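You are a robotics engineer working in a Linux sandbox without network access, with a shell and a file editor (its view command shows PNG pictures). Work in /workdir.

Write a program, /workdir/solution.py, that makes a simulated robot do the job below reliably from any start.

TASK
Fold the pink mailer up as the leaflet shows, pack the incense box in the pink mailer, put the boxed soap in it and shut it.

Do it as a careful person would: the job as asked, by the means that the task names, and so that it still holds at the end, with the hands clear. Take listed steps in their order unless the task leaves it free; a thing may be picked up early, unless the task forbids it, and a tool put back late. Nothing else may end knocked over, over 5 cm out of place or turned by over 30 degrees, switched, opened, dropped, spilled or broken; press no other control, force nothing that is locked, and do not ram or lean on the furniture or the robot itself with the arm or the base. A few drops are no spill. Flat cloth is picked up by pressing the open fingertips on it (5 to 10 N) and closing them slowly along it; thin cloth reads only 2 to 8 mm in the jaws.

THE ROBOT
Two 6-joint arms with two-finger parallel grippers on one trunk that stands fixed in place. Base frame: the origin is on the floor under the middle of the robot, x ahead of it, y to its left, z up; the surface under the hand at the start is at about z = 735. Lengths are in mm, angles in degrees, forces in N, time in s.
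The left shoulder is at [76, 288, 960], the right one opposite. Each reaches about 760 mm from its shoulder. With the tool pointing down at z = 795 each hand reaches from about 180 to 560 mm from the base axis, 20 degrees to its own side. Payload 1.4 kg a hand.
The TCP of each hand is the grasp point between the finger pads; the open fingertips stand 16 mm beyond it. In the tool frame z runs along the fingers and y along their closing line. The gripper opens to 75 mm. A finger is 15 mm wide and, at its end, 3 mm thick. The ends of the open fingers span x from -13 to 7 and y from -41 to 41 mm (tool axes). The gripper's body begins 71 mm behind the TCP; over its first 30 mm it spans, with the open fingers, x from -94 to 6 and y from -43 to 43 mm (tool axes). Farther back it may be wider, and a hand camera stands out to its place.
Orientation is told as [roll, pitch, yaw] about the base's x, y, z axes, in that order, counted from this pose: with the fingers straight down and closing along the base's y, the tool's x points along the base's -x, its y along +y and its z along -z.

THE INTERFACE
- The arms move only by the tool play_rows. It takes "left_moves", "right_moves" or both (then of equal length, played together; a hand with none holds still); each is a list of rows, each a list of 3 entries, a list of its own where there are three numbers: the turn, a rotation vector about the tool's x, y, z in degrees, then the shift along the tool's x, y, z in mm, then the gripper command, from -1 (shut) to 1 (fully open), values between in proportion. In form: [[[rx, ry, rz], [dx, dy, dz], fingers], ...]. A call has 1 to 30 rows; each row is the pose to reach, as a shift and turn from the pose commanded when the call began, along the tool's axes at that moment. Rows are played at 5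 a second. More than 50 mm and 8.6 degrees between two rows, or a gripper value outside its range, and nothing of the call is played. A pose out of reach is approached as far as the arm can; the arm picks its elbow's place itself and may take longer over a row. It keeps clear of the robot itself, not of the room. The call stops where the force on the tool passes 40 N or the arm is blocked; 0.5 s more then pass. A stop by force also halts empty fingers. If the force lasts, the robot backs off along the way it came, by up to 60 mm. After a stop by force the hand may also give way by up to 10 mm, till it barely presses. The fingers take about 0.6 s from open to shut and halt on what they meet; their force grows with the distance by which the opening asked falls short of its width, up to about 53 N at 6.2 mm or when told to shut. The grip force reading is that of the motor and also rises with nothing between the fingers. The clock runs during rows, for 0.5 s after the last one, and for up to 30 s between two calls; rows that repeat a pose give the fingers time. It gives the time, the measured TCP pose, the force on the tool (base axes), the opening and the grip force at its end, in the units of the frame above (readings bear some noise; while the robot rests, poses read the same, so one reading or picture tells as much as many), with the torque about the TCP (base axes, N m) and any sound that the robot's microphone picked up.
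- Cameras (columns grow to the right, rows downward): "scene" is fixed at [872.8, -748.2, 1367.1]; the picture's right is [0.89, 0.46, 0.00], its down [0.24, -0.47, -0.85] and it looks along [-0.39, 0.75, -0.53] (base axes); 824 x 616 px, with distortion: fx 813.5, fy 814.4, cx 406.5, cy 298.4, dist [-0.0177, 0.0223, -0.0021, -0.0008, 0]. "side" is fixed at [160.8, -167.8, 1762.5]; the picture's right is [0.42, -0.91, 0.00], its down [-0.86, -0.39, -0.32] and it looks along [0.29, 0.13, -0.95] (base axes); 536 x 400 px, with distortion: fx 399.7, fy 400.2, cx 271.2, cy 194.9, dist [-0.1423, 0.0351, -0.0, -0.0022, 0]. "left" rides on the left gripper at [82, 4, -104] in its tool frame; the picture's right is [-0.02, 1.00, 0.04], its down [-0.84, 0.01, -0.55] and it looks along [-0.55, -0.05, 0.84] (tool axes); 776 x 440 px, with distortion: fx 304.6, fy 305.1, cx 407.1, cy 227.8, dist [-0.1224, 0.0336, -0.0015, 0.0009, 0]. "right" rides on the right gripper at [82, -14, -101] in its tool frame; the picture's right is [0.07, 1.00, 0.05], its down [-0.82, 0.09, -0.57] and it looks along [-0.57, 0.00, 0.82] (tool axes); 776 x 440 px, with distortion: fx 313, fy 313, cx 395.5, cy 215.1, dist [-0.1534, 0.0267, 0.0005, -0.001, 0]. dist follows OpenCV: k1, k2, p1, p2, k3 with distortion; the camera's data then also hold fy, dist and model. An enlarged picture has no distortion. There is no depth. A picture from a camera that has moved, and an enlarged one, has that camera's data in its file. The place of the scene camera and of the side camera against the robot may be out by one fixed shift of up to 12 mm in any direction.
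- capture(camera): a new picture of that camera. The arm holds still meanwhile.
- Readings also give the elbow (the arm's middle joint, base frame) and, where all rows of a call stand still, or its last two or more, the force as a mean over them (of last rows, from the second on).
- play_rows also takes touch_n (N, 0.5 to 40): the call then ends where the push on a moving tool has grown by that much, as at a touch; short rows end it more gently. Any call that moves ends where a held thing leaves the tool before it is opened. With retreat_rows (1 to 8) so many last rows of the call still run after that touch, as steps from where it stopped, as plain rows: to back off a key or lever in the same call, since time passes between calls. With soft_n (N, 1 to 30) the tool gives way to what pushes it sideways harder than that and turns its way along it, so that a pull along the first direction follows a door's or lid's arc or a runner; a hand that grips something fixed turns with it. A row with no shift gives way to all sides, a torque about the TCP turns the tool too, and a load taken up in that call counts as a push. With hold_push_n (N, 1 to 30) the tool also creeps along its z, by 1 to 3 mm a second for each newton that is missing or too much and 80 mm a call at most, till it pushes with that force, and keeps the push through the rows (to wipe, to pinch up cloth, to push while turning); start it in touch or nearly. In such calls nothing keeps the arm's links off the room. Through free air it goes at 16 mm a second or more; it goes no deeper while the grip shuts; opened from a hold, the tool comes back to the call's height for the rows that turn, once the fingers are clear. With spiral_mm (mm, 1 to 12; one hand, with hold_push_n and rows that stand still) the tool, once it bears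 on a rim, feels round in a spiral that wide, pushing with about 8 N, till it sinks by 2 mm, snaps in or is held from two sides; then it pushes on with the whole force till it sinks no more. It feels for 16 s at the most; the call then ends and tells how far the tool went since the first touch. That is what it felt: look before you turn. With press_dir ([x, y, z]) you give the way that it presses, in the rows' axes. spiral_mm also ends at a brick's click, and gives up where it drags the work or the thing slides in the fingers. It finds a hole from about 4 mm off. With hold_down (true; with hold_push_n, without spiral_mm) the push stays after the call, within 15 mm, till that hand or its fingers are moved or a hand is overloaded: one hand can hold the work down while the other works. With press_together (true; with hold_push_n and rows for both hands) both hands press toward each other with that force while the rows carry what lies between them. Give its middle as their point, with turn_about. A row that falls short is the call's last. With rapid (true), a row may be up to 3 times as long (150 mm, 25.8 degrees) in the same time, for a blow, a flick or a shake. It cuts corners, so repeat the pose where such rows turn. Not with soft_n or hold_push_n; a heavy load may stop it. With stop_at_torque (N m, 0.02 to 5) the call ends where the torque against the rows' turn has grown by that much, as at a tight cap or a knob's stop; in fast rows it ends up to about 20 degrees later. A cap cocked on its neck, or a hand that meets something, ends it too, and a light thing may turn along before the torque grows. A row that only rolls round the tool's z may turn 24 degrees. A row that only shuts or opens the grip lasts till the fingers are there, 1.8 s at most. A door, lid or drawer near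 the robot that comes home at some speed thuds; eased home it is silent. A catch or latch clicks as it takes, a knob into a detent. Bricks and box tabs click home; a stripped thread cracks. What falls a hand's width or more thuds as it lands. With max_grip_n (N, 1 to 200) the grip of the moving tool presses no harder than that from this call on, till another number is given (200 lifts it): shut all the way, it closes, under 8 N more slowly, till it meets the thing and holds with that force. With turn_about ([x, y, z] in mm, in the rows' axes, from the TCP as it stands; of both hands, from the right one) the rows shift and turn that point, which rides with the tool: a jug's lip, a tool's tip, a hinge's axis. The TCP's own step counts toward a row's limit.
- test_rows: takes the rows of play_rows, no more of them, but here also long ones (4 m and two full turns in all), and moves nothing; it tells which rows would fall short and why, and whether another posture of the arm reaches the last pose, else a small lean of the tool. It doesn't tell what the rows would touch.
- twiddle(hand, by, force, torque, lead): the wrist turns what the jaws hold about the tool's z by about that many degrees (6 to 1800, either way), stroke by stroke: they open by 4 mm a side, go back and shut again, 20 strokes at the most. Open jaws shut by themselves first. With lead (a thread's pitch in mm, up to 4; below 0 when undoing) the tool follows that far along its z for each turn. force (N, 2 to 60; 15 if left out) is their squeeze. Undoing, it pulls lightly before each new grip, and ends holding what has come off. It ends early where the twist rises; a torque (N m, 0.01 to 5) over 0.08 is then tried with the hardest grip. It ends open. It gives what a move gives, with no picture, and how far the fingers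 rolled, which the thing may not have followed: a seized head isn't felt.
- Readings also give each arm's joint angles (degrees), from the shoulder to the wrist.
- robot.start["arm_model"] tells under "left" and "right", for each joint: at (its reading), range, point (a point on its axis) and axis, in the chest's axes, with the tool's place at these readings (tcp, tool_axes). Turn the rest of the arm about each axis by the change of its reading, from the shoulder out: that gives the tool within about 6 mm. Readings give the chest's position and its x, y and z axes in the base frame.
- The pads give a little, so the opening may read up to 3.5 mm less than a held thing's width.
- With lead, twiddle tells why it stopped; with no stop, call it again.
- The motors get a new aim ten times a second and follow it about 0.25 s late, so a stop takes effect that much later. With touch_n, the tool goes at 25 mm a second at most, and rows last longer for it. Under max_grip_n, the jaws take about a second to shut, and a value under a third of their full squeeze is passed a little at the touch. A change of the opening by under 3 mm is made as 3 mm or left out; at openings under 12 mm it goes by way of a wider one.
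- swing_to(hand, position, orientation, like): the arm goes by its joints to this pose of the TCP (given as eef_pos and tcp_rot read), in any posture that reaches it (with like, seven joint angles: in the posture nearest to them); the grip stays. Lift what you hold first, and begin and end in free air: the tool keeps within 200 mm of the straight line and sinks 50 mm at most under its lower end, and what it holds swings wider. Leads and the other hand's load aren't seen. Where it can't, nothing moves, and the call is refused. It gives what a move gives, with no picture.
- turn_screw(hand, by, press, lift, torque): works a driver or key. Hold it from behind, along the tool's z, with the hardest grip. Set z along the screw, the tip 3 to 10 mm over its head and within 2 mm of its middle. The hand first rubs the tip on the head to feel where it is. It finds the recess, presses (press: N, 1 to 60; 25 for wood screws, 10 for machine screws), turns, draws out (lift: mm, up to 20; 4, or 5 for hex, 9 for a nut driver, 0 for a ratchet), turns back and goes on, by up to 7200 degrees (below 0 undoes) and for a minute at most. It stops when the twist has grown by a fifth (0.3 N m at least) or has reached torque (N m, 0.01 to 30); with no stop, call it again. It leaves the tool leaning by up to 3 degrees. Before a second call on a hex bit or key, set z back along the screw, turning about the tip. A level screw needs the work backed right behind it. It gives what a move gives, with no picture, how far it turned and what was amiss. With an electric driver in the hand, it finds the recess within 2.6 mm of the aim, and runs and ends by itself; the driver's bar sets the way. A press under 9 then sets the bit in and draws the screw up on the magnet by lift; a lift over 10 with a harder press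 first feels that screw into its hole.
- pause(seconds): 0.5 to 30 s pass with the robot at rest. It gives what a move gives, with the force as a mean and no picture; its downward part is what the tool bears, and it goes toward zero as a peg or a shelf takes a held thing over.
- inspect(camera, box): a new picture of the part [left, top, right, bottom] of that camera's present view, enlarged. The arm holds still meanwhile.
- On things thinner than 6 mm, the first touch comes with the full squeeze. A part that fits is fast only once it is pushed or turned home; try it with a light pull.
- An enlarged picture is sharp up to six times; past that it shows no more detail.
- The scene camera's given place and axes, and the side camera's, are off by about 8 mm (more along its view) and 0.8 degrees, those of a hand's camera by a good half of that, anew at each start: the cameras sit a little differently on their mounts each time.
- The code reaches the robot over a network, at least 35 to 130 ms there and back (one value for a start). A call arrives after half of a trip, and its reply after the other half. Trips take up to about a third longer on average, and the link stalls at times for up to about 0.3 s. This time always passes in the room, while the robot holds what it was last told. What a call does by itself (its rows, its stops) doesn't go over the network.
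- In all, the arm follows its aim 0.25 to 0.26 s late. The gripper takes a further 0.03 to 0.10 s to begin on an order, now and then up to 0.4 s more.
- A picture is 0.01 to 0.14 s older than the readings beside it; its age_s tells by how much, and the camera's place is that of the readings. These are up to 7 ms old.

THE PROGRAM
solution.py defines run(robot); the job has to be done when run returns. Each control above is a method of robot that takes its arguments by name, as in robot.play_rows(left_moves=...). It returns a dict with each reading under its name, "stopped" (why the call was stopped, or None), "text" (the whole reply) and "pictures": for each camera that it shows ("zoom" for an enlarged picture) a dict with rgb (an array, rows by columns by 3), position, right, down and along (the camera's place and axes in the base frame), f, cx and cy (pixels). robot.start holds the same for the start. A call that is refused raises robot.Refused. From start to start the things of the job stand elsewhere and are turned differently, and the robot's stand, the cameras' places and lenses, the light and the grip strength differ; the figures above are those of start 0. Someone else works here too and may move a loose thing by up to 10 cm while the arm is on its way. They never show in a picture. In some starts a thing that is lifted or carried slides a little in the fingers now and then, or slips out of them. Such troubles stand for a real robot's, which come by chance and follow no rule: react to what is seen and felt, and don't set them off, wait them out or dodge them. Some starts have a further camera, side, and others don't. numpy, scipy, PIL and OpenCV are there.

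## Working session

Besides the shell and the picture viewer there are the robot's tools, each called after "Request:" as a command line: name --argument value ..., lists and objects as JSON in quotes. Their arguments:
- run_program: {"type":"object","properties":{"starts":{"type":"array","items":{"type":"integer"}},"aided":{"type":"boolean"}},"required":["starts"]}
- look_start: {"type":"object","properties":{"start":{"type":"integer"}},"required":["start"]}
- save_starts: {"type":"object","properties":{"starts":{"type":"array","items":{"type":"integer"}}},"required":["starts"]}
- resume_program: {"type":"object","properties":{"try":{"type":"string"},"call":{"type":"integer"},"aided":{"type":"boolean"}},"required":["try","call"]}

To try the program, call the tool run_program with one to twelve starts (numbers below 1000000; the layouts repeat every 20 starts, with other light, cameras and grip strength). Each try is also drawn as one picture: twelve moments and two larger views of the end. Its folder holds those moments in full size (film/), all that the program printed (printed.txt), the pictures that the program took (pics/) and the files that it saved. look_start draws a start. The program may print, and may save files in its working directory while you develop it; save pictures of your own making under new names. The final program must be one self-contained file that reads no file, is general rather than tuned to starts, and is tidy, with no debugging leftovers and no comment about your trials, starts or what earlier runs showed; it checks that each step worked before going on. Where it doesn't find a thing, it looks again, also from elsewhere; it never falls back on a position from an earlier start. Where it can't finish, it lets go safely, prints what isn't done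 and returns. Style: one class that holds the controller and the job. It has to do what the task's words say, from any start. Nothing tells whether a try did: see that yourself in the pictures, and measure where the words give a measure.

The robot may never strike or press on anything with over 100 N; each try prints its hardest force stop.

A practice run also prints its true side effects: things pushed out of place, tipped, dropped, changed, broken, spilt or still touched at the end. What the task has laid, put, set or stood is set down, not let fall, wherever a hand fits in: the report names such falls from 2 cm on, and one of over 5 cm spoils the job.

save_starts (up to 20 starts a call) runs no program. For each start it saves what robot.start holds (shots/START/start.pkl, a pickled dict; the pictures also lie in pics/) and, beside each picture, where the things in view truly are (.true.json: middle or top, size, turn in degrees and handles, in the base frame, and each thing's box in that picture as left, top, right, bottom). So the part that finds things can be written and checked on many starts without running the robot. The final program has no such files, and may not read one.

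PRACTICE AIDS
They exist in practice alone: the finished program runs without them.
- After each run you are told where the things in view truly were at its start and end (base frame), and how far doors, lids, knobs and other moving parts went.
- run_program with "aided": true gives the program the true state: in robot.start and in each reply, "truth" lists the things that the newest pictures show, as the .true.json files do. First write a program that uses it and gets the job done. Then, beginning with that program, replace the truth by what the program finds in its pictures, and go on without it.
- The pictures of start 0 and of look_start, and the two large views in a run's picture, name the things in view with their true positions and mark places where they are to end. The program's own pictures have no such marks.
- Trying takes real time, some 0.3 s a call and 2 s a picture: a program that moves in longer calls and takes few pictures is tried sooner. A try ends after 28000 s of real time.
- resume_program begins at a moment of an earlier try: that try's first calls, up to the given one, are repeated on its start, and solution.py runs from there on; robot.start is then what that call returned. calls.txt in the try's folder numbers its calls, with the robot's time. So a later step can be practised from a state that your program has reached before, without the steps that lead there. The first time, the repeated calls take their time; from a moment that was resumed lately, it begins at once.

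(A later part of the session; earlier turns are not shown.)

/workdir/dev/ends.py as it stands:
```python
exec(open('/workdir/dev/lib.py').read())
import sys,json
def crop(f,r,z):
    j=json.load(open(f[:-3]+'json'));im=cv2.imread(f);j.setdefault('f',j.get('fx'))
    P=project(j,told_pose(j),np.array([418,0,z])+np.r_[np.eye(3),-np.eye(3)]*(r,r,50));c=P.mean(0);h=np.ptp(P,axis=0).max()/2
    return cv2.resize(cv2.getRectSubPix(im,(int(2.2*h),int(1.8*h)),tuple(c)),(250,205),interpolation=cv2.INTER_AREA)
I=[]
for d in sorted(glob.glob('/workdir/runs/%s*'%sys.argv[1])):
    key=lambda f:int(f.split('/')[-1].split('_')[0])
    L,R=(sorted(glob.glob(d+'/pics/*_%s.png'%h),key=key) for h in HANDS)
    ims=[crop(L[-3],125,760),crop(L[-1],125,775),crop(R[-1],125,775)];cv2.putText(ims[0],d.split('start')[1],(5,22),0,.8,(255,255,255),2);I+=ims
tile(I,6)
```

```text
truly, at the end (base frame, mm): pink mailer middle [420.0, 1.0, 729.0], turned -70.0 degrees; incense box middle [455.0, 20.0, 739.0], turned -70.0 degrees; pink mailer inside top [424.0, 3.0, 730.0], turned -70.0 degrees; pink mailer left wall top middle [389.0, 86.0, 793.0], turned to 81.3 degrees (shut 90.0, open 0.0); pink mailer left outer wall middle [388.0, 89.0, 761.0], turned to 89.6 degrees (shut 90.0, open 0.0); pink mailer right front ear middle [420.0, -95.0, 760.0], turned to 89.5 degrees (shut 90.0, open 0.0); pink mailer left back ear middle [419.0, 97.0, 759.0], turned to 89.5 degrees (shut 90.0, open 0.0); pink mailer left inner wall middle [390.0, 82.0, 762.0], turned to 97.9 degrees (shut 90.0, open 0.0); pink mailer left front ear middle [358.0, 74.0, 760.0], turned to 89.5 degrees (shut 90.0, open 0.0); pink mailer left lid wing middle [393.0, 77.0, 766.0], turned to 93.9 degrees (shut 90.0, open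 0.0); pink mailer right wall top middle [452.0, -83.0, 792.0], turned to 82.8 degrees (shut 90.0, open 0.0); pink mailer right outer wall middle [453.0, -86.0, 761.0], turned to 89.6 degrees (shut 90.0, open 0.0); pink mailer right inner wall middle [450.0, -80.0, 762.0], turned to 96.5 degrees (shut 90.0, open 0.0); pink mailer right lid wing middle [449.0, -75.0, 766.0], turned to 90.7 degrees (shut 90.0, open 0.0); pink mailer right back ear middle [482.0, -72.0, 759.0], turned to 89.5 degrees (shut 90.0, open 0.0); pink mailer front wall middle [365.0, -19.0, 760.0], turned to 89.2 degrees (shut 90.0, open 0.0)
truly, parts that move: pink mailer left front ear turns from 90 (shut) to 0 (open) degrees: -0 at the start, -2.4 to 156.2 on the way, 89.5 at the end; pink mailer left outer wall turns from 90 (shut) to 0 (open) degrees: -0 at the start, -0 to 90.4 on the way, 89.6 at the end; pink mailer left wall top turns from 90 (shut) to 0 (open) degrees: 0 at the start, 0 to 98.6 on the way, 81.3 at the end; pink mailer left inner wall turns from 90 (shut) to 0 (open) degrees: 0 at the start, 0 to 108 on the way, 97.9 at the end; pink mailer right front ear turns from 90 (shut) to 0 (open) degrees: -0 at the start, -2.4 to 151.9 on the way, 89.5 at the end; pink mailer right wall top turns from 90 (shut) to 0 (open) degrees: 0 at the start, 0 to 99.5 on the way, 82.8 at the end; pink mailer right outer wall turns from 90 (shut) to 0 (open) degrees: -0 at the start, -0 to 90.4 on the way, 89.6 at the end; pink mailer right inner wall turns from 90 (shut) to 0 (open) degrees: 0 at the start, 0 to 109.6 on the way, 96.5 at the end

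start 113: the program ran to its end; ended at 1200 s after 792 calls; force stops 0; side effects: none; picture: runs/070_start113/film.png
truly, at the start (base frame, mm): pink mailer middle [342.0, -26.0, 729.0], turned -52.0 degrees; incense box middle [353.0, 299.0, 737.0], turned -86.0 degrees; pink mailer inside top [345.0, -23.0, 731.0], turned -52.0 degrees; boxed soap middle [364.0, -317.0, 738.0], turned -99.0 degrees; pink mailer front wall middle [271.0, -82.0, 729.0], turned to 0.0 degrees (shut 90.0, open 0.0); pink mailer right front ear middle [343.0, -172.0, 729.0], turned to -0.0 degrees (shut 90.0, open 0.0); pink mailer left back ear middle [340.0, 121.0, 729.0], turned to 0.0 degrees (shut 90.0, open 0.0); pink mailer left outer wall middle [264.0, 73.0, 729.0], turned to -0.0 degrees (shut 90.0, open 0.0); pink mailer left wall top middle [243.0, 100.0, 729.0], turned to 0.0 degrees (shut 90.0, open 0.0); pink mailer right outer wall middle [419.0, -124.0, 729.0], turned to -0.0 degrees (shut 90.0, open 0.0); pink mailer left inner wall middle [222.0, 127.0, 729.0], turned to 0.0 degrees (shut 90.0, open 0.0); pink mailer left lid wing middle [418.0, 168.0, 729.0], turned to 0.0 degrees (shut 90.0, open 0.0); pink mailer right wall top middle [440.0, -151.0, 729.0], turned to 0.0 degrees (shut 90.0, open 0.0); pink mailer back wall middle [413.0, 30.0, 729.0], turned to -0.0 degrees (shut 90.0, open 0.0); pink mailer right inner wall middle [461.0, -178.0, 729.0], turned to 0.0 degrees (shut 90.0, open 0.0); pink mailer left front ear middle [200.0, 10.0, 729.0], turned to -0.0 degrees (shut 90.0, open 0.0)
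truly, at the end (base frame, mm): pink mailer middle [423.0, -2.0, 729.0], turned -68.0 degrees; incense box middle [456.0, 15.0, 740.0], turned -70.0 degrees; pink mailer inside top [426.0, -1.0, 731.0], turned -68.0 degrees; boxed soap middle [410.0, -15.0, 741.0], turned -70.0 degrees; pink mailer left wall top middle [389.0, 81.0, 793.0], turned to 83.0 degrees (shut 90.0, open 0.0); pink mailer left outer wall middle [388.0, 84.0, 761.0], turned to 89.6 degrees (shut 90.0, open 0.0); pink mailer left back ear middle [419.0, 93.0, 759.0], turned to 89.5 degrees (shut 90.0, open 0.0); pink mailer left inner wall middle [391.0, 78.0, 762.0], turned to 96.3 degrees (shut 90.0, open 0.0); pink mailer left front ear middle [359.0, 69.0, 760.0], turned to 89.5 degrees (shut 90.0, open 0.0); pink mailer left lid wing middle [393.0, 74.0, 766.0], turned to 91.0 degrees (shut 90.0, open 0.0); pink mailer right front ear middle [425.0, -98.0, 760.0], turned to 89.5 degrees (shut 90.0, open 0.0); pink mailer right wall top middle [456.0, -86.0, 792.0], turned to 84.6 degrees (shut 90.0, open 0.0); pink mailer right outer wall middle [457.0, -89.0, 761.0], turned to 89.6 degrees (shut 90.0, open 0.0); pink mailer right inner wall middle [455.0, -83.0, 762.0], turned to 94.7 degrees (shut 90.0, open 0.0); pink mailer right lid wing middle [453.0, -77.0, 766.0], turned to 92.7 degrees (shut 90.0, open 0.0); pink mailer front wall middle [367.0, -24.0, 760.0], turned to 89.2 degrees (shut 90.0, open 0.0)
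truly, parts that move: pink mailer front wall turns from 90 (shut) to 0 (open) degrees: 0 at the start, 0 to 136.6 on the way, 89.2 at the end; pink mailer right front ear turns from 90 (shut) to 0 (open) degrees: -0 at the start, -2.7 to 155.5 on the way, 89.5 at the end; pink mailer left back ear turns from 90 (shut) to 0 (open) degrees: 0 at the start, -2.9 to 145.3 on the way, 89.5 at the end; pink mailer left outer wall turns from 90 (shut) to 0 (open) degrees: -0 at the start, -0 to 90.4 on the way, 89.6 at the end; pink mailer left wall top turns from 90 (shut) to 0 (open) degrees: 0 at the start, 0 to 98.9 on the way, 83 at the end; pink mailer right outer wall turns from 90 (shut) to 0 (open) degrees: -0 at the start, -0.1 to 90.4 on the way, 89.6 at the end; pink mailer left inner wall turns from 90 (shut) to 0 (open) degrees: 0 at the start, 0 to 104.6 on the way, 96.3 at the end; pink mailer left lid wing turns from 90 (shut) to 0 (open) degrees: 0 at the start, 0 to 157 on the way, 91 at the end

start 114: the program ran to its end; ended at 1288 s after 863 calls; force stops 1, the hardest at 40 N; side effects: none; picture: runs/070_start114/film.png
truly, at the start (base frame, mm): pink mailer middle [419.0, -46.0, 745.0], turned -113.0 degrees; incense box middle [421.0, 310.0, 753.0], turned -90.0 degrees; pink mailer inside top [422.0, -47.0, 747.0], turned -113.0 degrees; boxed soap middle [439.0, -341.0, 754.0], turned -99.0 degrees; pink mailer left front ear middle [383.0, 96.0, 745.0], turned to -0.0 degrees (shut 90.0, open 0.0); pink mailer front wall middle [336.0, -10.0, 745.0], turned to 0.0 degrees (shut 90.0, open 0.0); pink mailer left outer wall middle [468.0, 69.0, 745.0], turned to -0.0 degrees (shut 90.0, open 0.0); pink mailer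 left wall top middle [482.0, 101.0, 745.0], turned to 0.0 degrees (shut 90.0, open 0.0); pink mailer right front ear middle [291.0, -117.0, 745.0], turned to -0.0 degrees (shut 90.0, open 0.0); pink mailer left inner wall middle [496.0, 133.0, 745.0], turned to 0.0 degrees (shut 90.0, open 0.0); pink mailer right outer wall middle [369.0, -160.0, 745.0], turned to -0.0 degrees (shut 90.0, open 0.0); pink mailer right wall top middle [355.0, -192.0, 745.0], turned to 0.0 degrees (shut 90.0, open 0.0); pink mailer right inner wall middle [342.0, -224.0, 745.0], turned to 0.0 degrees (shut 90.0, open 0.0); pink mailer right back ear middle [454.0, -188.0, 745.0], turned to 0.0 degrees (shut 90.0, open 0.0); pink mailer left back ear middle [547.0, 26.0, 745.0], turned to 0.0 degrees (shut 90.0, open 0.0); pink mailer back wall middle [502.0, -82.0, 745.0], turned to -0.0 degrees (shut 90.0, open 0.0)
truly, at the end (base frame, mm): pink mailer middle [423.0, 2.0, 745.0], turned -70.0 degrees; pink mailer inside top [426.0, 3.0, 747.0], turned -70.0 degrees; pink mailer left wall top middle [392.0, 87.0, 809.0], turned to 90.1 degrees (shut 90.0, open 0.0); pink mailer left outer wall middle [391.0, 90.0, 777.0], turned to 89.6 degrees (shut 90.0, open 0.0); pink mailer left back ear middle [422.0, 98.0, 775.0], turned to 89.5 degrees (shut 90.0, open 0.0); pink mailer left front ear middle [361.0, 75.0, 776.0], turned to 89.5 degrees (shut 90.0, open 0.0); pink mailer left inner wall middle [393.0, 83.0, 777.0], turned to 89.2 degrees (shut 90.0, open 0.0); pink mailer left lid wing middle [396.0, 78.0, 783.0], turned to 92.5 degrees (shut 90.0, open 0.0); pink mailer right front ear middle [422.0, -94.0, 776.0], turned to 89.5 degrees (shut 90.0, open 0.0); pink mailer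 right wall top middle [453.0, -83.0, 809.0], turned to 83.5 degrees (shut 90.0, open 0.0); pink mailer right outer wall middle [454.0, -86.0, 777.0], turned to 89.6 degrees (shut 90.0, open 0.0); pink mailer right inner wall middle [452.0, -79.0, 778.0], turned to 95.8 degrees (shut 90.0, open 0.0); pink mailer right lid wing middle [451.0, -75.0, 783.0], turned to 91.3 degrees (shut 90.0, open 0.0); pink mailer right back ear middle [483.0, -72.0, 775.0], turned to 89.5 degrees (shut 90.0, open 0.0); pink mailer front wall middle [367.0, -18.0, 777.0], turned to 89.2 degrees (shut 90.0, open 0.0); pink mailer tuck flap middle [370.0, -17.0, 776.0], turned to 88.5 degrees (shut 90.0, open 0.0)
truly, parts that move: pink mailer left front ear turns from 90 (shut) to 0 (open) degrees: -0 at the start, -2.8 to 158.1 on the way, 89.5 at the end; pink mailer front wall turns from 90 (shut) to 0 (open) degrees: 0 at the start, 0 to 136.7 on the way, 89.2 at the end; pink mailer left outer wall turns from 90 (shut) to 0 (open) degrees: -0 at the start, -0 to 90.4 on the way, 89.6 at the end; pink mailer left wall top turns from 90 (shut) to 0 (open) degrees: 0 at the start, 0 to 98.9 on the way, 90.1 at the end; pink mailer right front ear turns from 90 (shut) to 0 (open) degrees: -0 at the start, -2.8 to 156.3 on the way, 89.5 at the end; pink mailer left inner wall turns from 90 (shut) to 0 (open) degrees: 0 at the start, 0 to 108.4 on the way, 89.2 at the end; pink mailer right outer wall turns from 90 (shut) to 0 (open) degrees: -0 at the start, -0 to 90.4 on the way, 89.6 at the end; pink mailer right wall top turns from 90 (shut) to 0 (open) degrees: 0 at the start, 0 to 98.5 on the way, 83.5 at the end

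start 118: the program ran to its end; ended at 1306 s after 893 calls; force stops 0; side effects: none; picture: runs/070_start118/film.png
truly, at the start (base frame, mm): pink mailer middle [413.0, 149.0, 730.0], turned -179.0 degrees; incense box middle [391.0, 364.0, 738.0], turned -91.0 degrees; pink mailer inside top [413.0, 145.0, 732.0], turned -179.0 degrees; boxed soap middle [388.0, -256.0, 739.0], turned -45.0 degrees; pink mailer right lid wing middle [310.0, -33.0, 730.0], turned to 0.0 degrees (shut 90.0, open 0.0); pink mailer right front ear middle [296.0, 236.0, 730.0], turned to -0.0 degrees (shut 90.0, open 0.0); pink mailer front wall middle [412.0, 239.0, 730.0], turned to 0.0 degrees (shut 90.0, open 0.0); pink mailer lid middle [416.0, -31.0, 730.0], turned to -0.0 degrees (shut 90.0, open 0.0); pink mailer right outer wall middle [288.0, 147.0, 730.0], turned to -0.0 degrees (shut 90.0, open 0.0); pink mailer tuck flap middle [417.0, -116.0, 730.0], turned to -0.0 degrees (shut 90.0, open 0.0); pink mailer right back ear middle [298.0, 58.0, 730.0], turned to 0.0 degrees (shut 90.0, open 0.0); pink mailer right wall top middle [253.0, 146.0, 730.0], turned to 0.0 degrees (shut 90.0, open 0.0); pink mailer right inner wall middle [219.0, 146.0, 730.0], turned to 0.0 degrees (shut 90.0, open 0.0); pink mailer back wall middle [414.0, 58.0, 730.0], turned to -0.0 degrees (shut 90.0, open 0.0); pink mailer left lid wing middle [521.0, -30.0, 730.0], turned to 0.0 degrees (shut 90.0, open 0.0); pink mailer left front ear middle [528.0, 239.0, 730.0], turned to -0.0 degrees (shut 90.0, open 0.0)
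truly, at the end (base frame, mm): pink mailer middle [421.0, 8.0, 730.0], turned -70.0 degrees; incense box middle [447.0, 29.0, 741.0], turned -71.0 degrees; pink mailer inside top [424.0, 9.0, 732.0], turned -70.0 degrees; boxed soap middle [409.0, 7.0, 742.0], turned 110.0 degrees; pink mailer left wall top middle [390.0, 93.0, 794.0], turned to 82.9 degrees (shut 90.0, open 0.0); pink mailer left outer wall middle [389.0, 96.0, 762.0], turned to 89.6 degrees (shut 90.0, open 0.0); pink mailer left inner wall middle [392.0, 89.0, 763.0], turned to 96.4 degrees (shut 90.0, open 0.0); pink mailer left front ear middle [359.0, 82.0, 761.0], turned to 89.5 degrees (shut 90.0, open 0.0); pink mailer left back ear middle [421.0, 104.0, 760.0], turned to 89.5 degrees (shut 90.0, open 0.0); pink mailer left lid wing middle [394.0, 84.0, 768.0], turned to 92.9 degrees (shut 90.0, open 0.0); pink mailer right front ear middle [419.0, -88.0, 761.0], turned to 89.5 degrees (shut 90.0, open 0.0); pink mailer right wall top middle [451.0, -77.0, 794.0], turned to 83.1 degrees (shut 90.0, open 0.0); pink mailer right outer wall middle [452.0, -80.0, 762.0], turned to 89.6 degrees (shut 90.0, open 0.0); pink mailer right inner wall middle [449.0, -73.0, 763.0], turned to 96.2 degrees (shut 90.0, open 0.0); pink mailer right lid wing middle [448.0, -69.0, 768.0], turned to 90.3 degrees (shut 90.0, open 0.0); pink mailer right back ear middle [481.0, -66.0, 760.0], turned to 89.5 degrees (shut 90.0, open 0.0)
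truly, parts that move: pink mailer right lid wing turns from 90 (shut) to 0 (open) degrees: 0 at the start, 0 to 156.1 on the way, 90.3 at the end; pink mailer right front ear turns from 90 (shut) to 0 (open) degrees: -0 at the start, -2.7 to 155.2 on the way, 89.5 at the end; pink mailer front wall turns from 90 (shut) to 0 (open) degrees: 0 at the start, 0 to 136.6 on the way, 89.2 at the end; pink mailer lid turns from 90 (shut) to 0 (open) degrees: -0 at the start, -5.1 to 91.1 on the way, 91.1 at the end; pink mailer right outer wall turns from 90 (shut) to 0 (open) degrees: -0 at the start, -0 to 90.4 on the way, 89.6 at the end; pink mailer tuck flap turns from 90 (shut) to 0 (open) degrees: -0 at the start, -1.3 to 115.5 on the way, 88.5 at the end; pink mailer right back ear turns from 90 (shut) to 0 (open) degrees: 0 at the start, -1.2 to 151.8 on the way, 89.5 at the end; pink mailer right wall top turns from 90 (shut) to 0 (open) degrees: 0 at the start, 0 to 98.9 on the way, 83.1 at the end

start 119: the program ran to its end; ended at 1210 s after 812 calls; force stops 0; side effects: none; picture: runs/070_start119/film.png
truly, at the start (base frame, mm): pink mailer middle [342.0, -27.0, 728.0], turned -64.0 degrees; incense box middle [345.0, 297.0, 736.0], turned -84.0 degrees; pink mailer inside top [346.0, -26.0, 730.0], turned -64.0 degrees; boxed soap middle [402.0, -364.0, 737.0], turned -55.0 degrees; pink mailer left wall top middle [271.0, 116.0, 728.0], turned to 0.0 degrees (shut 90.0, open 0.0); pink mailer left outer wall middle [286.0, 85.0, 728.0], turned to -0.0 degrees (shut 90.0, open 0.0); pink mailer left inner wall middle [256.0, 147.0, 728.0], turned to 0.0 degrees (shut 90.0, open 0.0); pink mailer left back ear middle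 [370.0, 116.0, 728.0], turned to 0.0 degrees (shut 90.0, open 0.0); pink mailer left front ear middle [210.0, 37.0, 728.0], turned to -0.0 degrees (shut 90.0, open 0.0); pink mailer left lid wing middle [457.0, 147.0, 728.0], turned to 0.0 degrees (shut 90.0, open 0.0); pink mailer back wall middle [423.0, 13.0, 728.0], turned to -0.0 degrees (shut 90.0, open 0.0); pink mailer front wall middle [261.0, -67.0, 728.0], turned to 0.0 degrees (shut 90.0, open 0.0); pink mailer lid middle [503.0, 52.0, 728.0], turned to -0.0 degrees (shut 90.0, open 0.0); pink mailer tuck flap middle [579.0, 90.0, 728.0], turned to -0.0 degrees (shut 90.0, open 0.0); pink mailer right back ear middle [473.0, -92.0, 728.0], turned to 0.0 degrees (shut 90.0, open 0.0); pink mailer right outer wall middle [397.0, -139.0, 728.0], turned to -0.0 degrees (shut 90.0, open 0.0)
truly, at the end (base frame, mm): pink mailer middle [418.0, 4.0, 728.0], turned -68.0 degrees; incense box middle [444.0, 18.0, 739.0], turned -71.0 degrees; pink mailer inside top [421.0, 5.0, 730.0], turned -68.0 degrees; boxed soap middle [407.0, -10.0, 740.0], turned 112.0 degrees; pink mailer left wall top middle [383.0, 87.0, 792.0], turned to 82.6 degrees (shut 90.0, open 0.0); pink mailer left outer wall middle [382.0, 90.0, 760.0], turned to 89.6 degrees (shut 90.0, open 0.0); pink mailer right front ear middle [421.0, -92.0, 759.0], turned to 89.5 degrees (shut 90.0, open 0.0); pink mailer left back ear middle [413.0, 99.0, 758.0], turned to 89.5 degrees (shut 90.0, open 0.0); pink mailer left inner wall middle [385.0, 84.0, 761.0], turned to 96.7 degrees (shut 90.0, open 0.0); pink mailer left front ear middle [353.0, 74.0, 759.0], turned to 89.5 degrees (shut 90.0, open 0.0); pink mailer left lid wing middle [388.0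, 79.0, 765.0], turned to 93.1 degrees (shut 90.0, open 0.0); pink mailer right wall top middle [452.0, -80.0, 792.0], turned to 83.9 degrees (shut 90.0, open 0.0); pink mailer right outer wall middle [453.0, -83.0, 760.0], turned to 89.6 degrees (shut 90.0, open 0.0); pink mailer right inner wall middle [450.0, -76.0, 761.0], turned to 95.4 degrees (shut 90.0, open 0.0); pink mailer right lid wing middle [449.0, -71.0, 765.0], turned to 92.2 degrees (shut 90.0, open 0.0); pink mailer front wall middle [363.0, -19.0, 759.0], turned to 89.2 degrees (shut 90.0, open 0.0)
truly, parts that move: pink mailer left wall top turns from 90 (shut) to 0 (open) degrees: 0 at the start, 0 to 98.5 on the way, 82.6 at the end; pink mailer left outer wall turns from 90 (shut) to 0 (open) degrees: -0 at the start, -0 to 90.4 on the way, 89.6 at the end; pink mailer left inner wall turns from 90 (shut) to 0 (open) degrees: 0 at the start, 0 to 106.3 on the way, 96.7 at the end; pink mailer left back ear turns from 90 (shut) to 0 (open) degrees: 0 at the start, -2.9 to 147.4 on the way, 89.5 at the end; pink mailer left front ear turns from 90 (shut) to 0 (open) degrees: -0 at the start, -2.2 to 160.7 on the way, 89.5 at the end; pink mailer left lid wing turns from 90 (shut) to 0 (open) degrees: 0 at the start, 0 to 160.7 on the way, 93.1 at the end; pink mailer back wall turns from 90 (shut) to 0 (open) degrees: -0 at the start, -0.2 to 136.5 on the way, 91.2 at the end; pink mailer front wall turns from 90 (shut) to 0 (open) degrees: 0 at the start, 0 to 136.1 on the way, 89.2 at the end
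```

```bash
cd /workdir; python3 dev/ends.py 070; cat runs/070*/printed.txt; cmp solution.py runs/070_start119/solution.py && echo same; grep -c "truth\|open(" solution.py
```

```text
same
0
```

View /tmp/a.jpg

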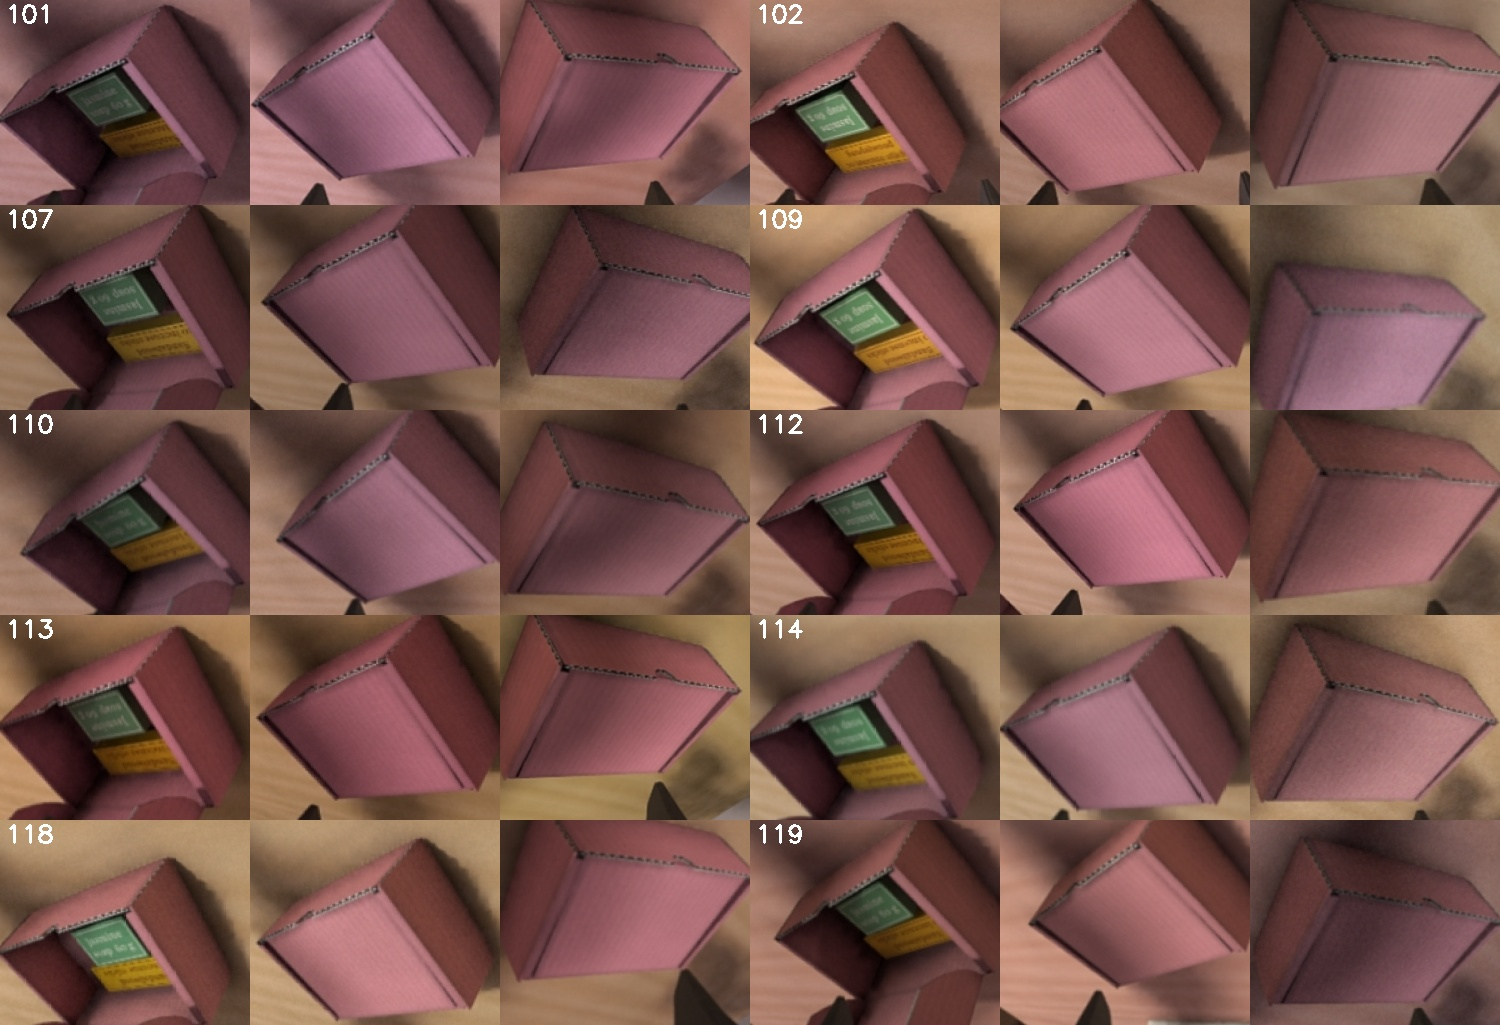

